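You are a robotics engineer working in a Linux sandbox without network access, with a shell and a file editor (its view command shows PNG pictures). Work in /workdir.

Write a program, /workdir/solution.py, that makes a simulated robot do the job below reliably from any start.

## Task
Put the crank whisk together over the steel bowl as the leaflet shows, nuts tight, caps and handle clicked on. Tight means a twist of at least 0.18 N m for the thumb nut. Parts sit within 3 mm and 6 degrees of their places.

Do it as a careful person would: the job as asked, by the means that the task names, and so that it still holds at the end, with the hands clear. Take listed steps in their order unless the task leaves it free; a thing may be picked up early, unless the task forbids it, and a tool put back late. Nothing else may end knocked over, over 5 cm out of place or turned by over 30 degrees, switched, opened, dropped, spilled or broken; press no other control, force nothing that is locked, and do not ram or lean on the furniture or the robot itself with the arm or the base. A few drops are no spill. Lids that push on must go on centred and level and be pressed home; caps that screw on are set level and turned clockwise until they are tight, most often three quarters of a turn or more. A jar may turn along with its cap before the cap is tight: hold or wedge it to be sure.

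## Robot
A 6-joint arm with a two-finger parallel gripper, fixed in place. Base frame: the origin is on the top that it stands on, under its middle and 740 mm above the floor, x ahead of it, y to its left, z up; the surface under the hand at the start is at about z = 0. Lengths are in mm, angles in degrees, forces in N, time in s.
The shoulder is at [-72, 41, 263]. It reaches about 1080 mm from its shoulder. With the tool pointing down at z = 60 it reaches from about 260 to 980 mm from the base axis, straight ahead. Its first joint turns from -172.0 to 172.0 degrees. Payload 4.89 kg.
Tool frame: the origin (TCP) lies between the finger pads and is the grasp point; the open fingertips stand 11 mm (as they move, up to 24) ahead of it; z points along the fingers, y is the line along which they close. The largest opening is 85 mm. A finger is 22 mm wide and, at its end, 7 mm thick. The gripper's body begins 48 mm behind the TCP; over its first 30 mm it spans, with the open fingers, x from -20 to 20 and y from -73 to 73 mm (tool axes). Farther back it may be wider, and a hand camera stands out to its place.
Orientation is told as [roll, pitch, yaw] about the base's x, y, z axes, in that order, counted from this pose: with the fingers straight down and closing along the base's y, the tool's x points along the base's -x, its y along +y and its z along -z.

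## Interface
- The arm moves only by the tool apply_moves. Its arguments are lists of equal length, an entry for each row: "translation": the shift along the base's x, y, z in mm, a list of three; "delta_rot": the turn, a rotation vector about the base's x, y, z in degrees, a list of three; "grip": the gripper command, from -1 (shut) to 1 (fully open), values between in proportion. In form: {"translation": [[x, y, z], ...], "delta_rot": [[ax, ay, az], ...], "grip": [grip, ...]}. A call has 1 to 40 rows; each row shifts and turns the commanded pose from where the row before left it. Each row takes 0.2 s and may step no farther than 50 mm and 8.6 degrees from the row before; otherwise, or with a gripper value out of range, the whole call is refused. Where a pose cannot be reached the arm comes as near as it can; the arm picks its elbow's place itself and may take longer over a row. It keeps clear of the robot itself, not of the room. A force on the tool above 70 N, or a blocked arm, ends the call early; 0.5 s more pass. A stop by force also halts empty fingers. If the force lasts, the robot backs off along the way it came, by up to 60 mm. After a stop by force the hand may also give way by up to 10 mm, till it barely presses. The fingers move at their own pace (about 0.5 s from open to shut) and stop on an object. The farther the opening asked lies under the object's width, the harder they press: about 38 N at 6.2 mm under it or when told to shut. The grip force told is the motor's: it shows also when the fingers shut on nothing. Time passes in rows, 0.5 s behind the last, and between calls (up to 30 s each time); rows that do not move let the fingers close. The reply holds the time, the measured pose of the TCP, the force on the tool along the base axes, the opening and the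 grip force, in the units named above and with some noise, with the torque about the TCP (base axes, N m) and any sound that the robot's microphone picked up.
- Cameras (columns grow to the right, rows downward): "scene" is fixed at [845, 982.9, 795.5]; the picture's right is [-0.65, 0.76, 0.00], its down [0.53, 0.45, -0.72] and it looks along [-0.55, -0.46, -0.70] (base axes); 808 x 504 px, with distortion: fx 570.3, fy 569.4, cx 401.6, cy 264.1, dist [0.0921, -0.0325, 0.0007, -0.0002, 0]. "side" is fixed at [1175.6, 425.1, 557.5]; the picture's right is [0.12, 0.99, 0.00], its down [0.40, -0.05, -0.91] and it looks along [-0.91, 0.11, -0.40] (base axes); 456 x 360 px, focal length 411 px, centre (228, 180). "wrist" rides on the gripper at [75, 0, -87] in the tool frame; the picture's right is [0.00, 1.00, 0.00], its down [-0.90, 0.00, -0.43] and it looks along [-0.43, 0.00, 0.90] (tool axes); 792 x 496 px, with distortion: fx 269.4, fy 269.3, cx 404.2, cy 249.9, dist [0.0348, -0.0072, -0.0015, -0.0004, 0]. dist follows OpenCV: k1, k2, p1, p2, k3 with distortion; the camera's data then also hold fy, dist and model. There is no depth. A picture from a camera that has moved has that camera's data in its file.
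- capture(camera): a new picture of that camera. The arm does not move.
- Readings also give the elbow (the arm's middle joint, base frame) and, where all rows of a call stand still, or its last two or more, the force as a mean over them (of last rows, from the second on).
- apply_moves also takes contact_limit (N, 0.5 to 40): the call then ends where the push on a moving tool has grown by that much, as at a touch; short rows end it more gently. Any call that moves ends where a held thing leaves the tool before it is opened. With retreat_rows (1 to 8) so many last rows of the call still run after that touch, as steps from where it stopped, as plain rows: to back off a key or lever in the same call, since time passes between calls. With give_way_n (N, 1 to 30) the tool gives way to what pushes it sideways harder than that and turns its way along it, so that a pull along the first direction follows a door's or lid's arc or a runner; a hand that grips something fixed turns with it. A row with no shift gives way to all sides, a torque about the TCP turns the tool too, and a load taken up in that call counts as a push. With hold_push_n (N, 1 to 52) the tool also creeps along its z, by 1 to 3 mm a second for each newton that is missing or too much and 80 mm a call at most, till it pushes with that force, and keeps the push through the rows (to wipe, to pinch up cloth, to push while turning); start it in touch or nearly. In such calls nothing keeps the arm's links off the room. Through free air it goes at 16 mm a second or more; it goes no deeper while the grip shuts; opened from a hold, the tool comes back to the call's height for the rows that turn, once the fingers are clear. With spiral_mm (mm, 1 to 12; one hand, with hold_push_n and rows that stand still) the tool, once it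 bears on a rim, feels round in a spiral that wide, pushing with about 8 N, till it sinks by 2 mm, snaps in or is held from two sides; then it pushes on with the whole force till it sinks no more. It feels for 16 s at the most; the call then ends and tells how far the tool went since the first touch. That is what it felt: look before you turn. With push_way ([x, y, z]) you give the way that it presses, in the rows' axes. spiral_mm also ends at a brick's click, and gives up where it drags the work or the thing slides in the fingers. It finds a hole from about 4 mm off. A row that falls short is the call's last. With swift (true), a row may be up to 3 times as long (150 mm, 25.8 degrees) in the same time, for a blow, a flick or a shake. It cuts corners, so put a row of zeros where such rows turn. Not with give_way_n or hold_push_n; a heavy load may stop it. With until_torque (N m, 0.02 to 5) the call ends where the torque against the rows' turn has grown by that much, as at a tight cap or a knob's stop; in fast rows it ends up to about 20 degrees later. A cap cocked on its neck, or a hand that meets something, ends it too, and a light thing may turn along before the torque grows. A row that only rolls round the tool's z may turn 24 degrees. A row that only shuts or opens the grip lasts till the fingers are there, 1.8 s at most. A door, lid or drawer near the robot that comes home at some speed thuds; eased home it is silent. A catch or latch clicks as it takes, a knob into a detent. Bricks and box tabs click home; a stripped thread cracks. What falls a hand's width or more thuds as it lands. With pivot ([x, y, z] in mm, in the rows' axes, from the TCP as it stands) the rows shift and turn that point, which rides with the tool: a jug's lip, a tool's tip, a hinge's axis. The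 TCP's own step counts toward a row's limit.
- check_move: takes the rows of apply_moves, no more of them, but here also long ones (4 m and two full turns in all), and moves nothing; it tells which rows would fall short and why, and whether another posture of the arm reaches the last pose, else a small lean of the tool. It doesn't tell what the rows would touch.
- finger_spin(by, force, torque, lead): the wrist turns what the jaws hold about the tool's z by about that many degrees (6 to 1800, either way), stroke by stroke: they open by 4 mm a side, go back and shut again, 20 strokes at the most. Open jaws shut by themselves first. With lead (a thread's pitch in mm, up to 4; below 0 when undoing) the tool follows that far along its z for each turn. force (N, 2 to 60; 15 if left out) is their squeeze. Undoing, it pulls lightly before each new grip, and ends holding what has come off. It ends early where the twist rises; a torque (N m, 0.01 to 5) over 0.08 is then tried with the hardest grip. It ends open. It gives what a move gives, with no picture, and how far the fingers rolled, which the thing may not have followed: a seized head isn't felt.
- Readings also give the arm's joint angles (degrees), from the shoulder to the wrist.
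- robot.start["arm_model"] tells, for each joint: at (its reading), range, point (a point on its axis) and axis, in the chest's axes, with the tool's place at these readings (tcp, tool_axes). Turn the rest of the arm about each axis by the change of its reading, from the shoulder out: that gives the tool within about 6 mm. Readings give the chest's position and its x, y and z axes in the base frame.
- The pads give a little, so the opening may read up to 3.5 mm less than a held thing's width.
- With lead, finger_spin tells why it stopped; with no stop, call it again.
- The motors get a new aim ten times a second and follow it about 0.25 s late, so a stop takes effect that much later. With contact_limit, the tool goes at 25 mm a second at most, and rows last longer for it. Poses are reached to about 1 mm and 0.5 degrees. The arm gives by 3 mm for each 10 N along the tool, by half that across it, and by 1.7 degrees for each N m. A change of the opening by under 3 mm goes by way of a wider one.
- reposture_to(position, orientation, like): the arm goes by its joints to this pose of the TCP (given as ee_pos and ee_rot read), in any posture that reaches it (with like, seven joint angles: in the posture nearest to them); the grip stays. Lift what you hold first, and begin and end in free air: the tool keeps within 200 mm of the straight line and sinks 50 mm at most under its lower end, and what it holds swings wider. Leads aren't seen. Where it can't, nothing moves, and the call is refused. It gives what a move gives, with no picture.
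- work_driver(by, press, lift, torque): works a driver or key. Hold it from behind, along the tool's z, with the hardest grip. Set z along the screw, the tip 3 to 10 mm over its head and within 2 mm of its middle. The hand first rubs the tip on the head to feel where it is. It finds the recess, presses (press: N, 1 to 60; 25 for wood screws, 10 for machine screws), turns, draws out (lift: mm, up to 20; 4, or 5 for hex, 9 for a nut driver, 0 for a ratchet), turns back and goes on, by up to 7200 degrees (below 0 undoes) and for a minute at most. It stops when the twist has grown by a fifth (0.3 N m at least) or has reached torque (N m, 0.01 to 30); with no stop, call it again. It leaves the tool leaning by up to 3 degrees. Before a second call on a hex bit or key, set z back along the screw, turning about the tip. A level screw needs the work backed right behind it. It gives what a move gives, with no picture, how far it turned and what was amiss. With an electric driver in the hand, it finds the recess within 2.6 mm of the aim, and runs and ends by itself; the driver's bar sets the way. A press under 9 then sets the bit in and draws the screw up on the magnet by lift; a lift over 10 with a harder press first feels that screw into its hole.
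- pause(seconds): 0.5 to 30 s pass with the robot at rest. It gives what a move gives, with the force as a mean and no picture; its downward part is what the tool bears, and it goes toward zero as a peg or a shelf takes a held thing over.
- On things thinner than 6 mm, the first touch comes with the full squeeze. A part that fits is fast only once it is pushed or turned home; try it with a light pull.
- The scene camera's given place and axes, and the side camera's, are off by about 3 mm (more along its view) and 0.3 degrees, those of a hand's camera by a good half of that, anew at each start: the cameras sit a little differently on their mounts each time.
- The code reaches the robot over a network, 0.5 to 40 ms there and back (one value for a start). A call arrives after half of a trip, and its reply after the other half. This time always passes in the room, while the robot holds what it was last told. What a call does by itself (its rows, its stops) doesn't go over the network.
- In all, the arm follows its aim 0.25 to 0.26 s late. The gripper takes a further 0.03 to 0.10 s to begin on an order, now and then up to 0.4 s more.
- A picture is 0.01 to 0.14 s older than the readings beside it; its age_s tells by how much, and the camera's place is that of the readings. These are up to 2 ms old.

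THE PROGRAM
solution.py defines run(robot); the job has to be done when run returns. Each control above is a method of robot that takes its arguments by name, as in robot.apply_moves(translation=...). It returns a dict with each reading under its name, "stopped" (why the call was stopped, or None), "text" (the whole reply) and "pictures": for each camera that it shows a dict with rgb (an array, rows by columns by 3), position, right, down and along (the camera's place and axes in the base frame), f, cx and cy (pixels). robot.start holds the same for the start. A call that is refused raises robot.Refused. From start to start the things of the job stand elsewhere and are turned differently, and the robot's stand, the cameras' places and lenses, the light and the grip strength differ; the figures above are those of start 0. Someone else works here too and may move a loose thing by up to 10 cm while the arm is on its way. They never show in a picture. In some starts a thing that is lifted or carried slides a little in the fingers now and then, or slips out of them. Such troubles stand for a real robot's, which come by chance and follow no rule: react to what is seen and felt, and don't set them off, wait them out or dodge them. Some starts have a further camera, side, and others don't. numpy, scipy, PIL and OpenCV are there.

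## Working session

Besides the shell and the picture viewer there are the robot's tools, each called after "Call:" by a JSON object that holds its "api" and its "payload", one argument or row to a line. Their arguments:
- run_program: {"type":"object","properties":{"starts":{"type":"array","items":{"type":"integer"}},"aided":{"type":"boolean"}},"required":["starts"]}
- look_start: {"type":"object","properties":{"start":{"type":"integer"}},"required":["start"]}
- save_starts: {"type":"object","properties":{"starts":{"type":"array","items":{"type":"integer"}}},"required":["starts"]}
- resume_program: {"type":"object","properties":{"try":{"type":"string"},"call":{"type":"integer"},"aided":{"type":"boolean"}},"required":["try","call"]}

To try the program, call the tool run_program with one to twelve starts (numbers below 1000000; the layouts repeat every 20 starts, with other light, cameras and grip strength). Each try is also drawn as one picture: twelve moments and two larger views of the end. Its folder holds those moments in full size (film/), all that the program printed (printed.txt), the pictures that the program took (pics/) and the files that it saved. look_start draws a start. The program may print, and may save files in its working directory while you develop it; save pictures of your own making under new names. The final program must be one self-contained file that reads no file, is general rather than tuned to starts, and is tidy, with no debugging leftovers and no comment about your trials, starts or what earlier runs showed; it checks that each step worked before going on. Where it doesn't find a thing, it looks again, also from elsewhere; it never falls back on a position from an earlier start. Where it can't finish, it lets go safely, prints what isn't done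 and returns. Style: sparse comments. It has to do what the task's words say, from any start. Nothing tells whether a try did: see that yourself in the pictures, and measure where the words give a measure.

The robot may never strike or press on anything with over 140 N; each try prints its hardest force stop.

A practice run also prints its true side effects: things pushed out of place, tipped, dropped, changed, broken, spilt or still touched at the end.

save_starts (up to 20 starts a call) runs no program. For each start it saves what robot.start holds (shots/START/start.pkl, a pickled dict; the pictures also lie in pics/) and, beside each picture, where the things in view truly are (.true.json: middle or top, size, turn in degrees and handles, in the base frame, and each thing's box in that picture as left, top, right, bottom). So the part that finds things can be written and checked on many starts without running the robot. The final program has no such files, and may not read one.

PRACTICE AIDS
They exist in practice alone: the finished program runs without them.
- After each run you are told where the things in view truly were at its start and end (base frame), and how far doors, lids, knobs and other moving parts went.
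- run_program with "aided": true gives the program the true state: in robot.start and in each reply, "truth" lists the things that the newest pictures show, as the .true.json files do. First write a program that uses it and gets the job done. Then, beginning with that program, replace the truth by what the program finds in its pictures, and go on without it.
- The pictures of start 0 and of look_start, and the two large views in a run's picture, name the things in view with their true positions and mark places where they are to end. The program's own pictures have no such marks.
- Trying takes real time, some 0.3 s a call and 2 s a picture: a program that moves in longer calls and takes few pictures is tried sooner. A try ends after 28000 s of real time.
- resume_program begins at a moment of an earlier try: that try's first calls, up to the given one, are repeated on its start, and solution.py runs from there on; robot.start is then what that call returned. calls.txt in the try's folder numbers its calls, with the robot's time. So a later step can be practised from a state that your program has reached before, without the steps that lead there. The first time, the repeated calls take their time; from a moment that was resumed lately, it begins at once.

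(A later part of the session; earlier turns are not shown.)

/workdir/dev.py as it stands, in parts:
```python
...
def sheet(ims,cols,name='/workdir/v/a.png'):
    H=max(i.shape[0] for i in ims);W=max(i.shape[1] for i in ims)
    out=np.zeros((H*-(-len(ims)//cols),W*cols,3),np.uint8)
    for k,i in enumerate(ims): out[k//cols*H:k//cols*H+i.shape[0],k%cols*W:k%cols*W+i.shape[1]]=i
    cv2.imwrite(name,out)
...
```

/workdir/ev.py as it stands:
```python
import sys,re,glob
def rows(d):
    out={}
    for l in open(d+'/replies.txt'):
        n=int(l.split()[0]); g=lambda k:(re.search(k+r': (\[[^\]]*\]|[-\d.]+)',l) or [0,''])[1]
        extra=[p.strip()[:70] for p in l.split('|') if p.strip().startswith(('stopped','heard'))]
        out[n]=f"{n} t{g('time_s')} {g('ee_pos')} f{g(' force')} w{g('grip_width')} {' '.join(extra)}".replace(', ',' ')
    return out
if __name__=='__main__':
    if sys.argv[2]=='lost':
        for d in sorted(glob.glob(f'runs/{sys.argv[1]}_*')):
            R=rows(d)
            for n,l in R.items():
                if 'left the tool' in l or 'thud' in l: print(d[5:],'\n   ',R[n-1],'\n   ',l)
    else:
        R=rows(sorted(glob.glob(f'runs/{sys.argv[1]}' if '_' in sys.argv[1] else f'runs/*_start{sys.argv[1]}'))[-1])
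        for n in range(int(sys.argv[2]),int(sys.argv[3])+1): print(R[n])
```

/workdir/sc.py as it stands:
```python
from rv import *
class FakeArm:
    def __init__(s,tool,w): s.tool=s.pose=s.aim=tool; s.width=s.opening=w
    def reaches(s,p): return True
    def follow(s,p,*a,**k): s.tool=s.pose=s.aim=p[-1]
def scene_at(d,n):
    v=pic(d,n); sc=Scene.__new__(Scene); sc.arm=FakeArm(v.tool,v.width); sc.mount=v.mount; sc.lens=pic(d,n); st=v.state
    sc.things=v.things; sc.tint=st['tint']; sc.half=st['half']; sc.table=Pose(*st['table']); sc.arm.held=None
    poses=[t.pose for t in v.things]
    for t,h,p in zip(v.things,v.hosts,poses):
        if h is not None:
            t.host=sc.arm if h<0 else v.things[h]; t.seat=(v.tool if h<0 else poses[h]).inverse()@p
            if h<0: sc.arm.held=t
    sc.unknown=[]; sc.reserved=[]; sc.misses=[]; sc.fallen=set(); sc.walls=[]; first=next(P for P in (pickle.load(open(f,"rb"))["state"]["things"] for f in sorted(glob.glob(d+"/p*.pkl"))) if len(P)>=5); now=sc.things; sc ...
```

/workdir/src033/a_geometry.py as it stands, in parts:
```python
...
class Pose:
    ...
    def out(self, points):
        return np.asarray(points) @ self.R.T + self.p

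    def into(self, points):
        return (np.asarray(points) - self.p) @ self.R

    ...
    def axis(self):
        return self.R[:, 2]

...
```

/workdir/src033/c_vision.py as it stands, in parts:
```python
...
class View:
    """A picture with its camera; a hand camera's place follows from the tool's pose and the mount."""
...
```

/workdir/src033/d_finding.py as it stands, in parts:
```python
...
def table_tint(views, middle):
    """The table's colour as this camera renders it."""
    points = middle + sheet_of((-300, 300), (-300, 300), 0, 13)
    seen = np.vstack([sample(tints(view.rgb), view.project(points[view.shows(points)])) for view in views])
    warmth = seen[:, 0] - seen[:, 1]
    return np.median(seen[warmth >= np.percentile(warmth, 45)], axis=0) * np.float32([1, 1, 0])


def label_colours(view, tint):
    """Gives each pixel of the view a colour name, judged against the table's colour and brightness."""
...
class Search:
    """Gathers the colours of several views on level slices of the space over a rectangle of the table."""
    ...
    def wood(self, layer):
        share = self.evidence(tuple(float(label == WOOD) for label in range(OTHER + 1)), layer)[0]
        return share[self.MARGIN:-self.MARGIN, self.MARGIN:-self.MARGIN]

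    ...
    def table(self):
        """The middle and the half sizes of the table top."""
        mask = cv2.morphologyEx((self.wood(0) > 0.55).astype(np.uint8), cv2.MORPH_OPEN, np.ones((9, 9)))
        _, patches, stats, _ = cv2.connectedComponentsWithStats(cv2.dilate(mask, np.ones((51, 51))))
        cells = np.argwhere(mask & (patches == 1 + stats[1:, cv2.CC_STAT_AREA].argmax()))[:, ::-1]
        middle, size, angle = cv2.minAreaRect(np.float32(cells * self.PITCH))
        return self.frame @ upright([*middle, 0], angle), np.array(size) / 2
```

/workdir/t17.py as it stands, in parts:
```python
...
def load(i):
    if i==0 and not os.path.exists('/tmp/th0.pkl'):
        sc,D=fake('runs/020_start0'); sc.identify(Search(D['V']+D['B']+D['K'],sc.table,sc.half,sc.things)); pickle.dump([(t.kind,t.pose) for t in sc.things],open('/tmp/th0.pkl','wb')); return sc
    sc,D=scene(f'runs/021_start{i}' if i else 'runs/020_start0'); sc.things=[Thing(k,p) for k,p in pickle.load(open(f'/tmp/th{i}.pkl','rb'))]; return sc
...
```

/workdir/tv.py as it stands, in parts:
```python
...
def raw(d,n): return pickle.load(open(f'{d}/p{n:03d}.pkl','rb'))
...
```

```bash
cd /workdir; python3 ev.py 033_start53 219 228 | cut -c1-170; ls runs/033_start53/pics | sed -n 15,24p | tr '\n' ' '; cat runs/033_start53/pics/016_scene.json 2>/dev/null | head -c 600; cat > t72.py <<'E'
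from tv import *
from PIL import Image
def fixed(f):
    j=json.load(open(f[:-4]+'.json')); j['rgb']=np.array(Image.open(f).convert('RGB')); return View(j)
def views_of(d):
    V=[pic(d,n) for n in (1,2,3,4)]; tint=raw(d,5)['state']['tint']
    F=[fixed(f) for f in sorted(glob.glob(d+'/pics/000_s*.png'))]
    c=F[0].camera; middle=c.p-c.axis*c.p[2]/c.axis[2]
    G=[fixed(sorted(glob.glob(d+f'/pics/*_{n}.png'))[1]) for n in ('scene','side') if glob.glob(d+f'/pics/000_{n}.png')]
    return [label_colours(v,tint) for v in V]+[label_colours(v,table_tint([v],middle)) for v in G],middle
if __name__=='__main__':
    ims=[]
    for d in ('033_start53','032_start9','030_start39','033_start55','030_start20','033_start51'):
        V,m=views_of('runs/'+d); S=Search(V,Pose(m),(950,950)); w=S.wood(0)
        im=cv2.cvtColor((w*255).astype(np.uint8),cv2.COLOR_GRAY2BGR); im[w>0.55]=(0,200,255)
        T,h=S.table(); c=S.frame.into(T.out([[x*h[0],y*h[1],0] for x,y in ((1,1),(1,-1),(-1,-1),(-1,1))]))[:,:2]/3
        cv2.polylines(im,[c.round().astype(np.int32)],True,(0,0,255),1); ims.append(cv2.resize(im[::-1],None,fx=.7,fy=.7,interpolation=cv2.INTER_AREA))
    sheet(ims,3)
E
python3 t72.py
```

```text
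219 t943.5 [388.5 -240.3 260.3] f[-0.1 0.2 0.1] w85.3 
220 t952.0 [375.0 793.8 259.5] f[0.5 -0.3 0.7] w85.3 
221 t960.7 [518.7 -137.0 227.9] f[0.0 0.1 -0.6] w85.3 
222 t995.9 [504.1 333.0 90.9] f[-0.3 0.0 0.1] w68.2 
223 t999.9 [485.3 314.7 33.6] f[-0.3 -0.1 0.1] w68.2 
224 t1000.6 [484.7 313.3 31.7] f[0.2 0.5 -0.6] w68.2 
225 t1002.2 [485.4 313.6 32.7] f[-0.2 -1.5 3.5] w9.9 
226 t1003.3 [484.4 313.3 30.9] f[0.8 0.4 0.2] w68.2 
227 t1006.1 [503.9 334.1 89.8] f[0.1 0.1 0.2] w68.2 
228 t1009.9 [415.2 256.7 241.5] f[0.7 0.3 -0.2] w85.2 
016_side.json 016_side.png 017_scene.json 017_scene.png 022_wrist.json 022_wrist.png 025_wrist.json 025_wrist.png 029_wrist.json 029_wrist.png 
```

View /workdir/v/a.png

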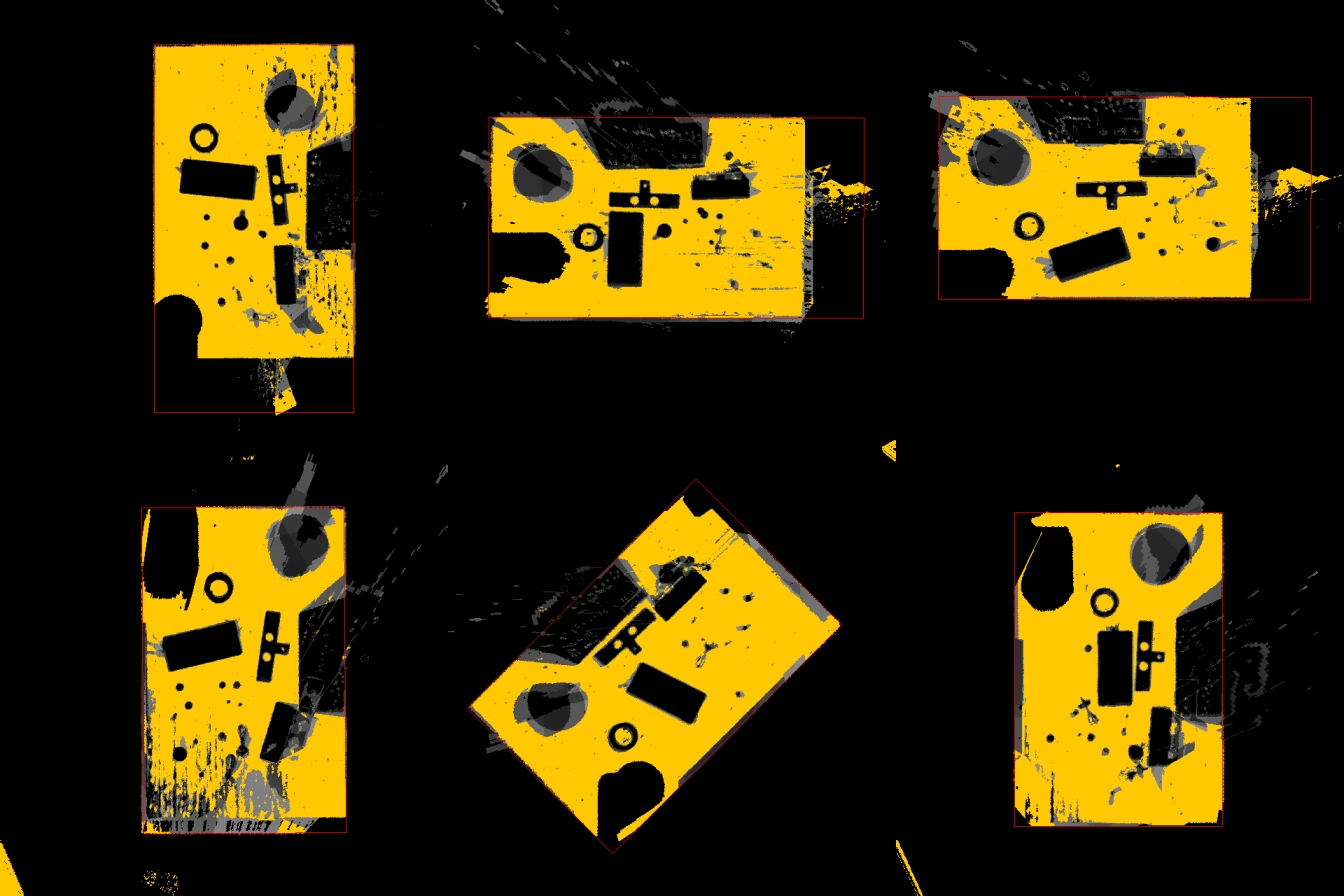

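```bash
cd /workdir; python3 rv.py 033_start53 4 0.45 - 77 79 82 84 86 88 89 90 91 92 93 94; grep -n "^22[1-2] " runs/033_start53/replies.txt | cut -c1-700; sed -n '/^2[67][0-9]/p' runs/033_start53/calls.txt | head -0; grep -n " 99[0-9]\.\| 9[6-8][0-9]\." runs/033_start53/calls.txt | cut -c1-200
```

```text
221:221 time_s: 960.7 | ee_pos: [518.7, -137.0, 227.9] | ee_rot: [0.2, -24.9, -89.7] | force: [0.0, 0.1, -0.6] | ft_torque: [-0.01, 0.01, 0.05] | grip_width: 85.3 | gripper_force: 0.1 | joint angles: [-21.4, 5.8, 0.0, 124.9, 140.6, 113.0, 66.3] | elbow: [99.1, -9.8, 686.3] | joints allow a turn about the tool's z of: [100.0, -240.0] | chest position: [0.2, 0.1, 263.1] | chest axes: [[1.0, -0.0001, 0.0], [0.0001, 1.0, 0.0], [0.0, 0.0, 1.0]]
222:222 time_s: 995.9 | ee_pos: [504.1, 333.0, 90.9] | ee_rot: [0.9, 38.9, 48.3] | force: [-0.3, 0.0, 0.1] | ft_torque: [0.01, 0.0, 0.02] | grip_width: 68.2 | gripper_force: 0.1 | joint angles: [28.0, 43.9, 0.0, 81.8, 88.4, 101.7, -15.9] | elbow: [318.1, 142.4, 570.2] | joints allow a turn about the tool's z of: [190.0, -160.0] | chest position: [0.2, 0.1, 263.1] | chest axes: [[1.0, 0.0001, 0.0], [-0.0001, 1.0, 0.0], [0.0, 0.0, 1.0]]
405:405 960.7 s apply_moves
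406:406 960.7 s capture
407:407 990.7 s check_move
408:408 995.9 s apply_moves
409:409 995.9 s check_move
410:410 995.9 s capture
411:411 999.9 s apply_moves
```

View /workdir/v/a.png

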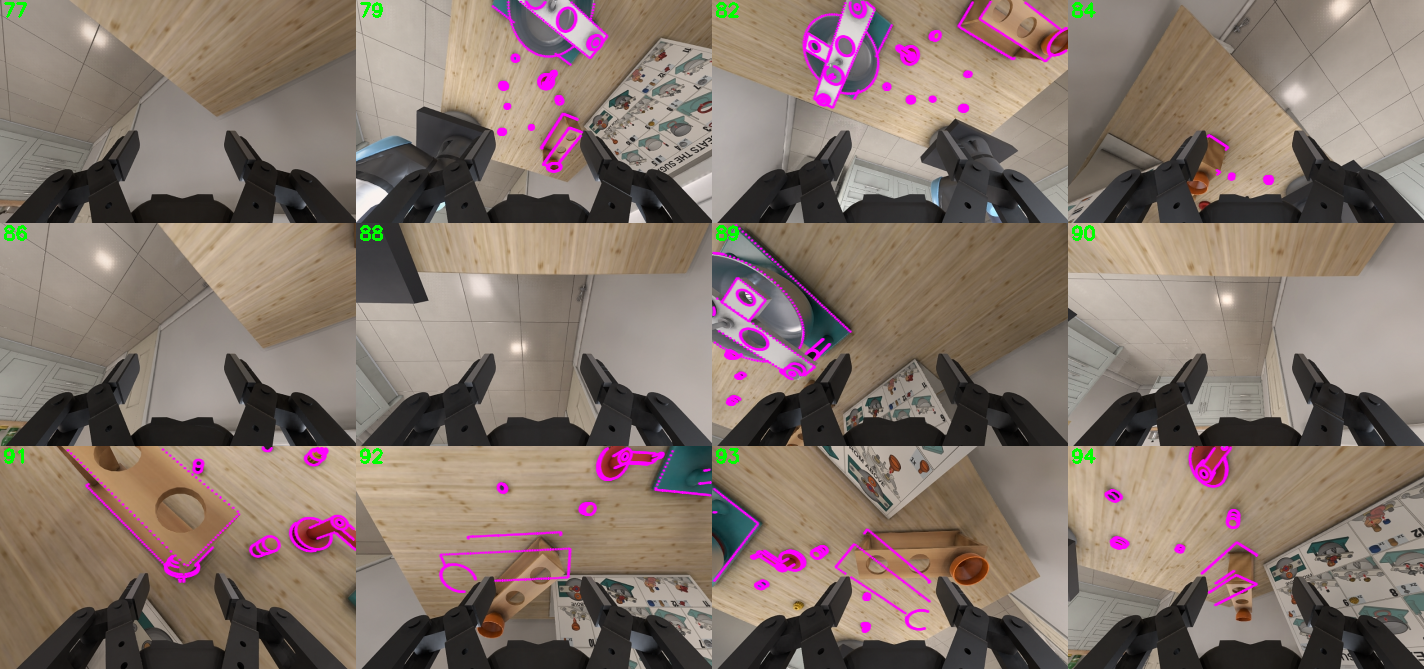

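```bash
cd /workdir; ls; wc -l src/*.py; cat src/d_finding.py
```

```text
__pycache__
build.py
cal.py
dev.py
ed.py
ev.py
exp_rest.py
geo.py
leaf.py
lg.sh
lib0.py
lib1.py
lint.py
mkdrops.py
ok.py
pics
pq.sh
pr.sh
runs
rv.py
sc.py
shots
show.py
solution.py
src
src023
src025
src026
src030
src031
src033
start0
steps1.py
survey0.py
survey1.py
t1.py
t10.py
t11.py
t12.py
t13.py
t14.py
t15.py
t16.py
t17.py
t18.py
t19.py
t2.py
t20.py
t21.py
t22.py
t23.py
t24.py
t25.py
t26.py
t27.py
t28.py
t29.py
t3.py
t30.py
t31.py
t32.py
t33.py
t34.py
t35.py
t36.py
t37.py
t38.py
t39.py
t4.py
t40.py
t41.py
t42.py
t43.py
t44.py
t45.py
t46.py
t47.py
t48.py
t49.py
t5.py
t50.py
t51.py
t52.py
t53.py
t54.py
t55.py
t56.py
t57.py
t58.py
t59.py
t6.py
t60.py
t61.py
t62.py
t63.py
t64.py
t65.py
t66.py
t67.py
t68.py
t69.py
t7.py
t70.py
t71.py
t72.py
t8.py
t9.py
topv.py
tr.py
truth.py
tv.py
v
whisks.pkl
   239 src/a_geometry.py
   121 src/b_parts.py
   187 src/c_vision.py
   251 src/d_finding.py
   157 src/e_arm.py
   125 src/f_room.py
   356 src/g_scene.py
   306 src/h_plans.py
   487 src/i_job.py
    60 src/z_debug.py
  2289 total


# ---------------------------------------------------------------- finding things by their colours

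UNSEEN, WOOD, BEECH, TEAL, BLUE, RED, ORANGE, YELLOW, PALE, DARK, OTHER = range(11)


def tints(rgb):
    r, g, b = np.log(cv2.GaussianBlur(rgb.astype(np.float32), (0, 0), 0.6) + 6).transpose(2, 0, 1)
    return np.dstack([r - g, b - g, g])


def table_tint(views, middle):
    """The table's colour as this camera renders it."""
    points = middle + sheet_of((-300, 300), (-300, 300), 0, 13)
    seen = np.vstack([sample(tints(view.rgb), view.project(points[view.shows(points)])) for view in views])
    warmth = seen[:, 0] - seen[:, 1]
    return np.median(seen[warmth >= np.percentile(warmth, 45)], axis=0) * np.float32([1, 1, 0])


def label_colours(view, tint):
    """Gives each pixel of the view a colour name, judged against the table's colour and brightness."""
    a, b, light = (tints(view.rgb) - tint).transpose(2, 0, 1)
    wood = (np.abs(a) < 0.055) & (np.abs(b + 0.01) < 0.09)

    def spread(image):
        small = cv2.resize(image.astype(np.float32), None, fx=0.125, fy=0.125, interpolation=cv2.INTER_AREA)
        return cv2.GaussianBlur(small, (0, 0), 4) + 0.02 * cv2.GaussianBlur(small, (0, 0), 25)

    shade = light - cv2.resize((spread(light * wood) + 1e-5 * np.median(light)) / (spread(wood) + 1e-5), light.shape[::-1])
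    tests = {BLUE: (b > 0.48) & (a < -0.25), TEAL: a < -0.45, RED: (a > 0.6) & (b > -0.12), ORANGE: a > 0.32, YELLOW: b < -0.42,
             DARK: (shade < -0.5) & (b > 0.06), PALE: (b > 0.09) & (a < -0.04), BEECH: (a > 0.065) & (b < -0.06), WOOD: wood}
    view.labels = np.select(list(tests.values()), list(tests), OTHER).astype(np.uint8)
    height, width = light.shape
    pixels = np.dstack(np.meshgrid(np.arange(1.5, width, 4), np.arange(1.5, height, 4)))
    hand = hidden_by(view.hand, view.camera.p + 400 * view.rays(pixels), view.camera.p).astype(np.uint8)
    view.labels[cv2.resize(cv2.dilate(hand, np.ones((3, 3))), (width, height)) > 0] = UNSEEN
    return view


def sheet_of(x, y, z, gap):
    return np.array([[u, v, z] for u in np.linspace(*x, int(np.ptp(x) / gap) + 2) for v in np.linspace(*y, int(np.ptp(y) / gap) + 2)])


def frame_of(x, y, z):
    points = sheet_of((-x, x), (-y, y), z, 30)
    return points[(np.abs(points[:, :2]) > [x - 1, y - 1]).any(1)]


def hoops(*sizes):
    return np.vstack([radius * circle(int(np.clip(radius, 3, 16))) + z * Z for radius, z in sizes])


def spins(step, period=360):
    return [upright(ZERO, yaw) for yaw in np.arange(0, period, step)]


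LYING, NOSED = 85, 129
TILTS = {"spacer": (0, 90), "nut": (0, 90, 180), "gear": (0, 90, 127, 180), "cap": (0, 90, 180), "handle": (0, 85, 180),
         "blue cap": (0, 90, 180), "funnel": (0, 71, 180), "crank": (0, 117)}
HOLLOW, BORED = ("ring", "bowl", "bridge"), ("cap", "handle", "blue cap")


def whisk_height(tilt):
    """How high the flange of a whisk is whose wires, or else whose spindle, rest on the table."""
    return 22.0 if tilt > 105 else 81.5 * np.cos(np.radians(tilt)) + 17.5


def whisk_rests(*tilts):
    return [along(whisk_height(tilt) * Z, turn(tilt * heading(yaw)) @ Z) for tilt, step in tilts for yaw in range(0, 360, step)]


def resting(kind, tilt, yaw, roll=0.0):
    """A part on the level with its middle over the origin, rolled round its own axis and tilted toward yaw."""
    pose = Pose(ZERO, turn(yaw * Z) @ turn(tilt * Y) @ turn(roll * Z))
    points = pose.out(skin_of(kind))
    return pose.shifted((whisk_height(tilt) if kind == "whisk" else -points[:, 2].min()) * Z - flat(points.mean(0)))


@functools.lru_cache(maxsize=None)
def tumbles(kind):
    """The ways in which a part may come to rest after a fall."""
    if kind not in TILTS:
        return [*LOOKS[kind].rests, *(whisk_rests((NOSED, 12)) if kind == "whisk" else [])]
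    if kind == "crank":
        return [resting(kind, tilt, yaw, roll) for tilt, roll in ((0, 0), (117, 90), (117, -90)) for yaw in range(0, 360, 15)]
    return [resting(kind, tilt, yaw) for tilt in TILTS[kind] for yaw in (range(0, 360, 24) if tilt % 180 else [0])]


def leanings(thing):
    """The ways in which a broad part may rest with one side propped up."""
    tilts = [(0, 0), *itertools.product((4, 8, 13, 19, 26), range(0, 360, 30))]
    return [resting(thing.kind, tilt, yaw, thing.pose.yaw - yaw) for tilt, yaw in tilts]


class Looks:
    """A thing's colours, points in it that show them, points round it that do not, and the ways it may rest."""

    def __init__(self, colours, inner, outer, rests=(Pose(),), stride=1):
        self.colours = tuple(float(colours.get(label, 0)) for label in range(OTHER + 1))
        self.inner, self.outer, self.rests, self.stride = np.vstack(inner), np.vstack(outer), rests, stride


GREY, BLACK, PRINT = {PALE: 1, DARK: 1}, {DARK: 1, PALE: 0.3}, {label: 1 for label in range(TEAL, OTHER + 1)}
LOOKS = {
    "stand": Looks({TEAL: 1}, [frame_of(147, 62, 18)], [frame_of(166, 81, 18)], spins(3, 180), 2),
    "rack": Looks({BEECH: 1}, [frame_of(117, 27, 108), frame_of(117, 33, 6)], [frame_of(135, 44, 108), frame_of(135, 51, 6)],
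                  spins(4, 180), 2),
    "bowl": Looks(GREY, [hoops((92, 102), (50, 102), (60, 30))], [hoops((108, 102), (115, 102), (95, 0))], stride=2),
    "bridge": Looks({PALE: 1}, [frame_of(140, 24, 12), sheet_of((-15, 15), (38, 78), 12, 18)],
                    [frame_of(157, 39, 12), sheet_of((-42, 42), (-8, 8), 6, 90), sheet_of((-30, 30), (55, 75), 12, 70)],
                    spins(4), 2),
    "leaflet": Looks(PRINT, [SHEET.out(frame_of(204, 70, 0) + 76 * Y)], [SHEET.out(frame_of(222, 70, 0) + 76 * Y)[[*range(6), *range(-6, 0)]],
                                                                         np.outer(np.linspace(-200, 200, 15), X) - 10 * Y],
                     [upright(ZERO, side + yaw) for side in range(0, 360, 90) for yaw in (-4, -2, 0, 2, 4)], 2),
    "funnel": Looks({ORANGE: 1, RED: 0.7}, [hoops((23, 60), (22, 54), (12, 42))], [hoops((36, 60), (36, 54))], [Pose(84 * Z)]),
    "ring": Looks({RED: 1}, [hoops((50, 6))], [hoops((34, 6), (66, 6))]),
    "crank": Looks({RED: 1}, [hoops((22, 6)), [[0, 0, 24]], sheet_of((16, 52), (-3, 3), 42, 8)],
                   [hoops((37, 6)), sheet_of((36, 56), (-14, 14), 42, 30)], spins(10)),
    "whisk": Looks({PALE: 1, DARK: 0.8}, [hoops((21, 2), (10, -8), (3, -60), (6, -78)), np.outer([*range(8, 30, 5), *range(-50, -15, 3)], Z)],
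                   [radius * circle(8) + z * Z for radius, z in ((26, 32), (38, 0), (26, -36), (30, -76))],
                   [upright(112 * Z), *whisk_rests((LYING, 9), (80, 12), (55, 24), (18, 45))]),
    "spacer": Looks(BLACK, [hoops((7, 6), (7, 18), (7, 36))], [hoops((18, 18), (18, 36))]),
    "nut": Looks({PALE: 1, DARK: 0.5}, [hoops((11, 12), (10, 6))], [hoops((21, 12))]),
    "gear": Looks({YELLOW: 1}, [hoops((10, 6), (7, 12))], [hoops((21, 6))]),
    "cap": Looks(BLACK, [hoops((4.5, 6), (4.5, 12))], [hoops((14, 12))]),
    "handle": Looks({BEECH: 1}, [hoops((7, 6), (7, 18), (7, 30))], [hoops((18, 18), (18, 30))]),
    "blue cap": Looks({BLUE: 1}, [hoops((6, 6), (6, 12))], [hoops((17, 12))]),
}


def likeness(thing, views, solids):
    """The share of a thing's inner points that show its colours, or None if it is out of sight."""
    looks = LOOKS[thing.kind]
    points = thing.pose.out(looks.inner)
    pixels = [view.project(points[view.shows(points, solids)]).round().astype(int) for view in views]
    shown = np.concatenate([view.labels[uv[:, 1], uv[:, 0]] for view, uv in zip(views, pixels)])
    shown = shown[shown != UNSEEN]
    return np.mean(np.array(looks.colours)[shown] > 0) if len(shown) >= 0.4 * len(points) else None


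def bore_shown(kind, pose, views, solids):
    """For a part with a blind bore: how plainly the views show a dark spot on its bottom and none on its top, from -1 to 1."""
    votes = []
    for view, (z, face) in itertools.product(views, ((0, -1), (skin_of(kind)[:, 2].max() - 1, 1))):
        end = pose.out(z * Z)
        if face * unit(view.camera.p - end) @ pose.axis > 0.3 and view.shows(end + face * pose.axis, solids):
            centres = z * Z + np.vstack([ZERO, 1.3 * circle(6)])[:, None]
            inner, outer = (np.log(sample(view.rgb, view.project(pose.out(centres + r * circle(10)))).mean(-1) + 6) for r in (1, 5.2))
            depth = (np.percentile(outer, 15, axis=1) - inner.mean(1)).max()
            votes.append(-face * np.clip(depth / 0.1 - 1, -1, 1))
    return np.mean(votes) if votes else 0.0


def apart(thing, obstacles):
    """Whether a thing can be where it seems to be, with these obstacles round it."""
    points = thing.pose.out(LOOKS[thing.kind].inner)
    return obstacles.gap(points.mean(0)[None]) > 0.5 and (thing.kind != "whisk" or thing.pose.tilt < 8 or obstacles.gap(points) > -4)


def silhouette(view, solids):
    mask = np.zeros(view.labels.shape, np.uint8)
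    for solid in solids:
        points = solid.skin(max(solid.half[:2].max() / 2, 5))
        points = points[view.camera.into(points)[:, 2] > 20]
        if len(points) > 2:
            cv2.fillConvexPoly(mask, cv2.convexHull(view.project(points).round().astype(np.int32)), 1)
    return cv2.dilate(mask, np.ones((5, 5))) > 0


class Search:
    """Gathers the colours of several views on level slices of the space over a rectangle of the table."""
    PITCH, LAYER, MARGIN = 3.0, 6, 96

    def __init__(self, views, frame, half, known=()):
        self.views, self.labels = views, [view.labels.copy() for view in views]
        self.size = 8 * np.ceil(np.array(half) / self.PITCH / 4).astype(int)
        self.frame = frame @ Pose(np.r_[-(self.size - 1) / 2 * self.PITCH, 0])
        self.known, self.slices, self.sums = [], {}, {}
        for view, labels in zip(views, self.labels):
            labels[silhouette(view, [MOUNT_PLATE, BASE_COLUMN]) & (labels != WOOD) & (labels != RED)] = UNSEEN
        for thing in known:
            self.explain(thing)

    def explain(self, thing):
        """Takes the pixels that a known thing accounts for out of the evidence."""
        own = (np.array(LOOKS[thing.kind].colours) > 0) | (np.arange(OTHER + 1) == OTHER)
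        for view, labels in zip(self.views, self.labels):
            mask = silhouette(view, thing.solids)
            labels[mask] *= ~own[labels[mask]]
        self.known.append(thing)
        self.sums = {}

    def evidence(self, colours, layer):
        """For each cell of a slice: the least and the most that the views leave for the share of these colours."""
        if layer not in self.slices:
            x, y = np.meshgrid(*[np.arange(1.5, count, 4) * self.PITCH for count in self.size])
            points = self.frame.out(np.dstack([x, y, np.full(x.shape, layer * self.LAYER)]))
            self.slices[layer] = [np.float32([*view.project(points).transpose(2, 0, 1), view.focal[0] / norm(points - view.camera.p)])
                                  for view in self.views]
        if (colours, layer) not in self.sums:
            tables = np.pad(np.float32([colours, np.arange(OTHER + 1) > 0]), ((0, 0), (0, 255 - OTHER)))
            total = np.zeros((2, *self.size[::-1]), np.float32)
            for coarse, labels in zip(self.slices[layer], self.labels):
                u, v, weight = (cv2.resize(layer_map, tuple(self.size)) for layer_map in coarse)
                shown = cv2.remap(labels, u, v, cv2.INTER_NEAREST)
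                total += [weight * cv2.LUT(shown, table) for table in tables]
            self.sums[colours, layer] = [np.pad((total[0] + 0.08 * doubt) / (total[1] + 0.08), self.MARGIN, constant_values=doubt)
                                         for doubt in (0.0, 0.5)]
        return self.sums[colours, layer]

    def mean(self, looks, points, which):
        cells = np.rint(points[points[:, 2] > -3] / [self.PITCH, self.PITCH, self.LAYER]).astype(int) + [self.MARGIN, self.MARGIN, 0]
        return sum(self.evidence(looks.colours, k)[which][j:j + self.size[1]:looks.stride, i:i + self.size[0]:looks.stride]
                   for i, j, k in cells) / len(cells)

    def candidates(self, kind, rests, most, least=0.2):
        """The places that look most like this kind of thing, best first."""
        looks, self.sums = LOOKS[kind], {}
        scores = np.array([np.int16(1000 * (self.mean(looks, rest.out(looks.inner), 0) - self.mean(looks, rest.out(looks.outer), 1)))
                           for rest in rests])
        taken, found = Obstacles([solid for thing in self.known for solid in thing.cover]), []
        reach = int(max(norm(looks.inner[:, :2]).max(), 15) / self.PITCH / looks.stride) + 1
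        for _ in range(8 * most):
            k, j, i = np.unravel_index(scores.argmax(), scores.shape)
            if scores[k, j, i] < 1000 * least or len(found) == most:
                break
            thing = Thing(kind, self.frame @ rests[k].shifted(self.PITCH * looks.stride * np.array([i, j, 0])), scores[k, j, i] / 1000)
            if apart(thing, taken):
                found.append(thing)
            similar = [kind in TILTS or rest.axis @ rests[k].axis > 0.85 for rest in rests]
            scores[similar, max(j - reach, 0):j + reach + 1, max(i - reach, 0):i + reach + 1] = 0
        return found

    def wood(self, layer):
        share = self.evidence(tuple(float(label == WOOD) for label in range(OTHER + 1)), layer)[0]
        return share[self.MARGIN:-self.MARGIN, self.MARGIN:-self.MARGIN]

    def doubtful(self):
        """Places that are not seen to be bare table."""
        cells = np.argwhere(cv2.blur(self.wood(1), (3, 3))[12:-12, 12:-12] < 0.5)[:, ::-1] + 12
        cells = np.unique(cells // 8, axis=0) * 8 + 3.5
        return self.frame.out(np.c_[cells * self.PITCH, np.full(len(cells), 10)])

    def table(self):
        """The middle and the half sizes of the table top."""
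        mask = cv2.morphologyEx((self.wood(0) > 0.55).astype(np.uint8), cv2.MORPH_OPEN, np.ones((9, 9)))
        _, patches, stats, _ = cv2.connectedComponentsWithStats(cv2.dilate(mask, np.ones((51, 51))))
        cells = np.argwhere(mask & (patches == 1 + stats[1:, cv2.CC_STAT_AREA].argmax()))[:, ::-1]
        middle, size, angle = cv2.minAreaRect(np.float32(cells * self.PITCH))
        return self.frame @ upright([*middle, 0], angle), np.array(size) / 2
```

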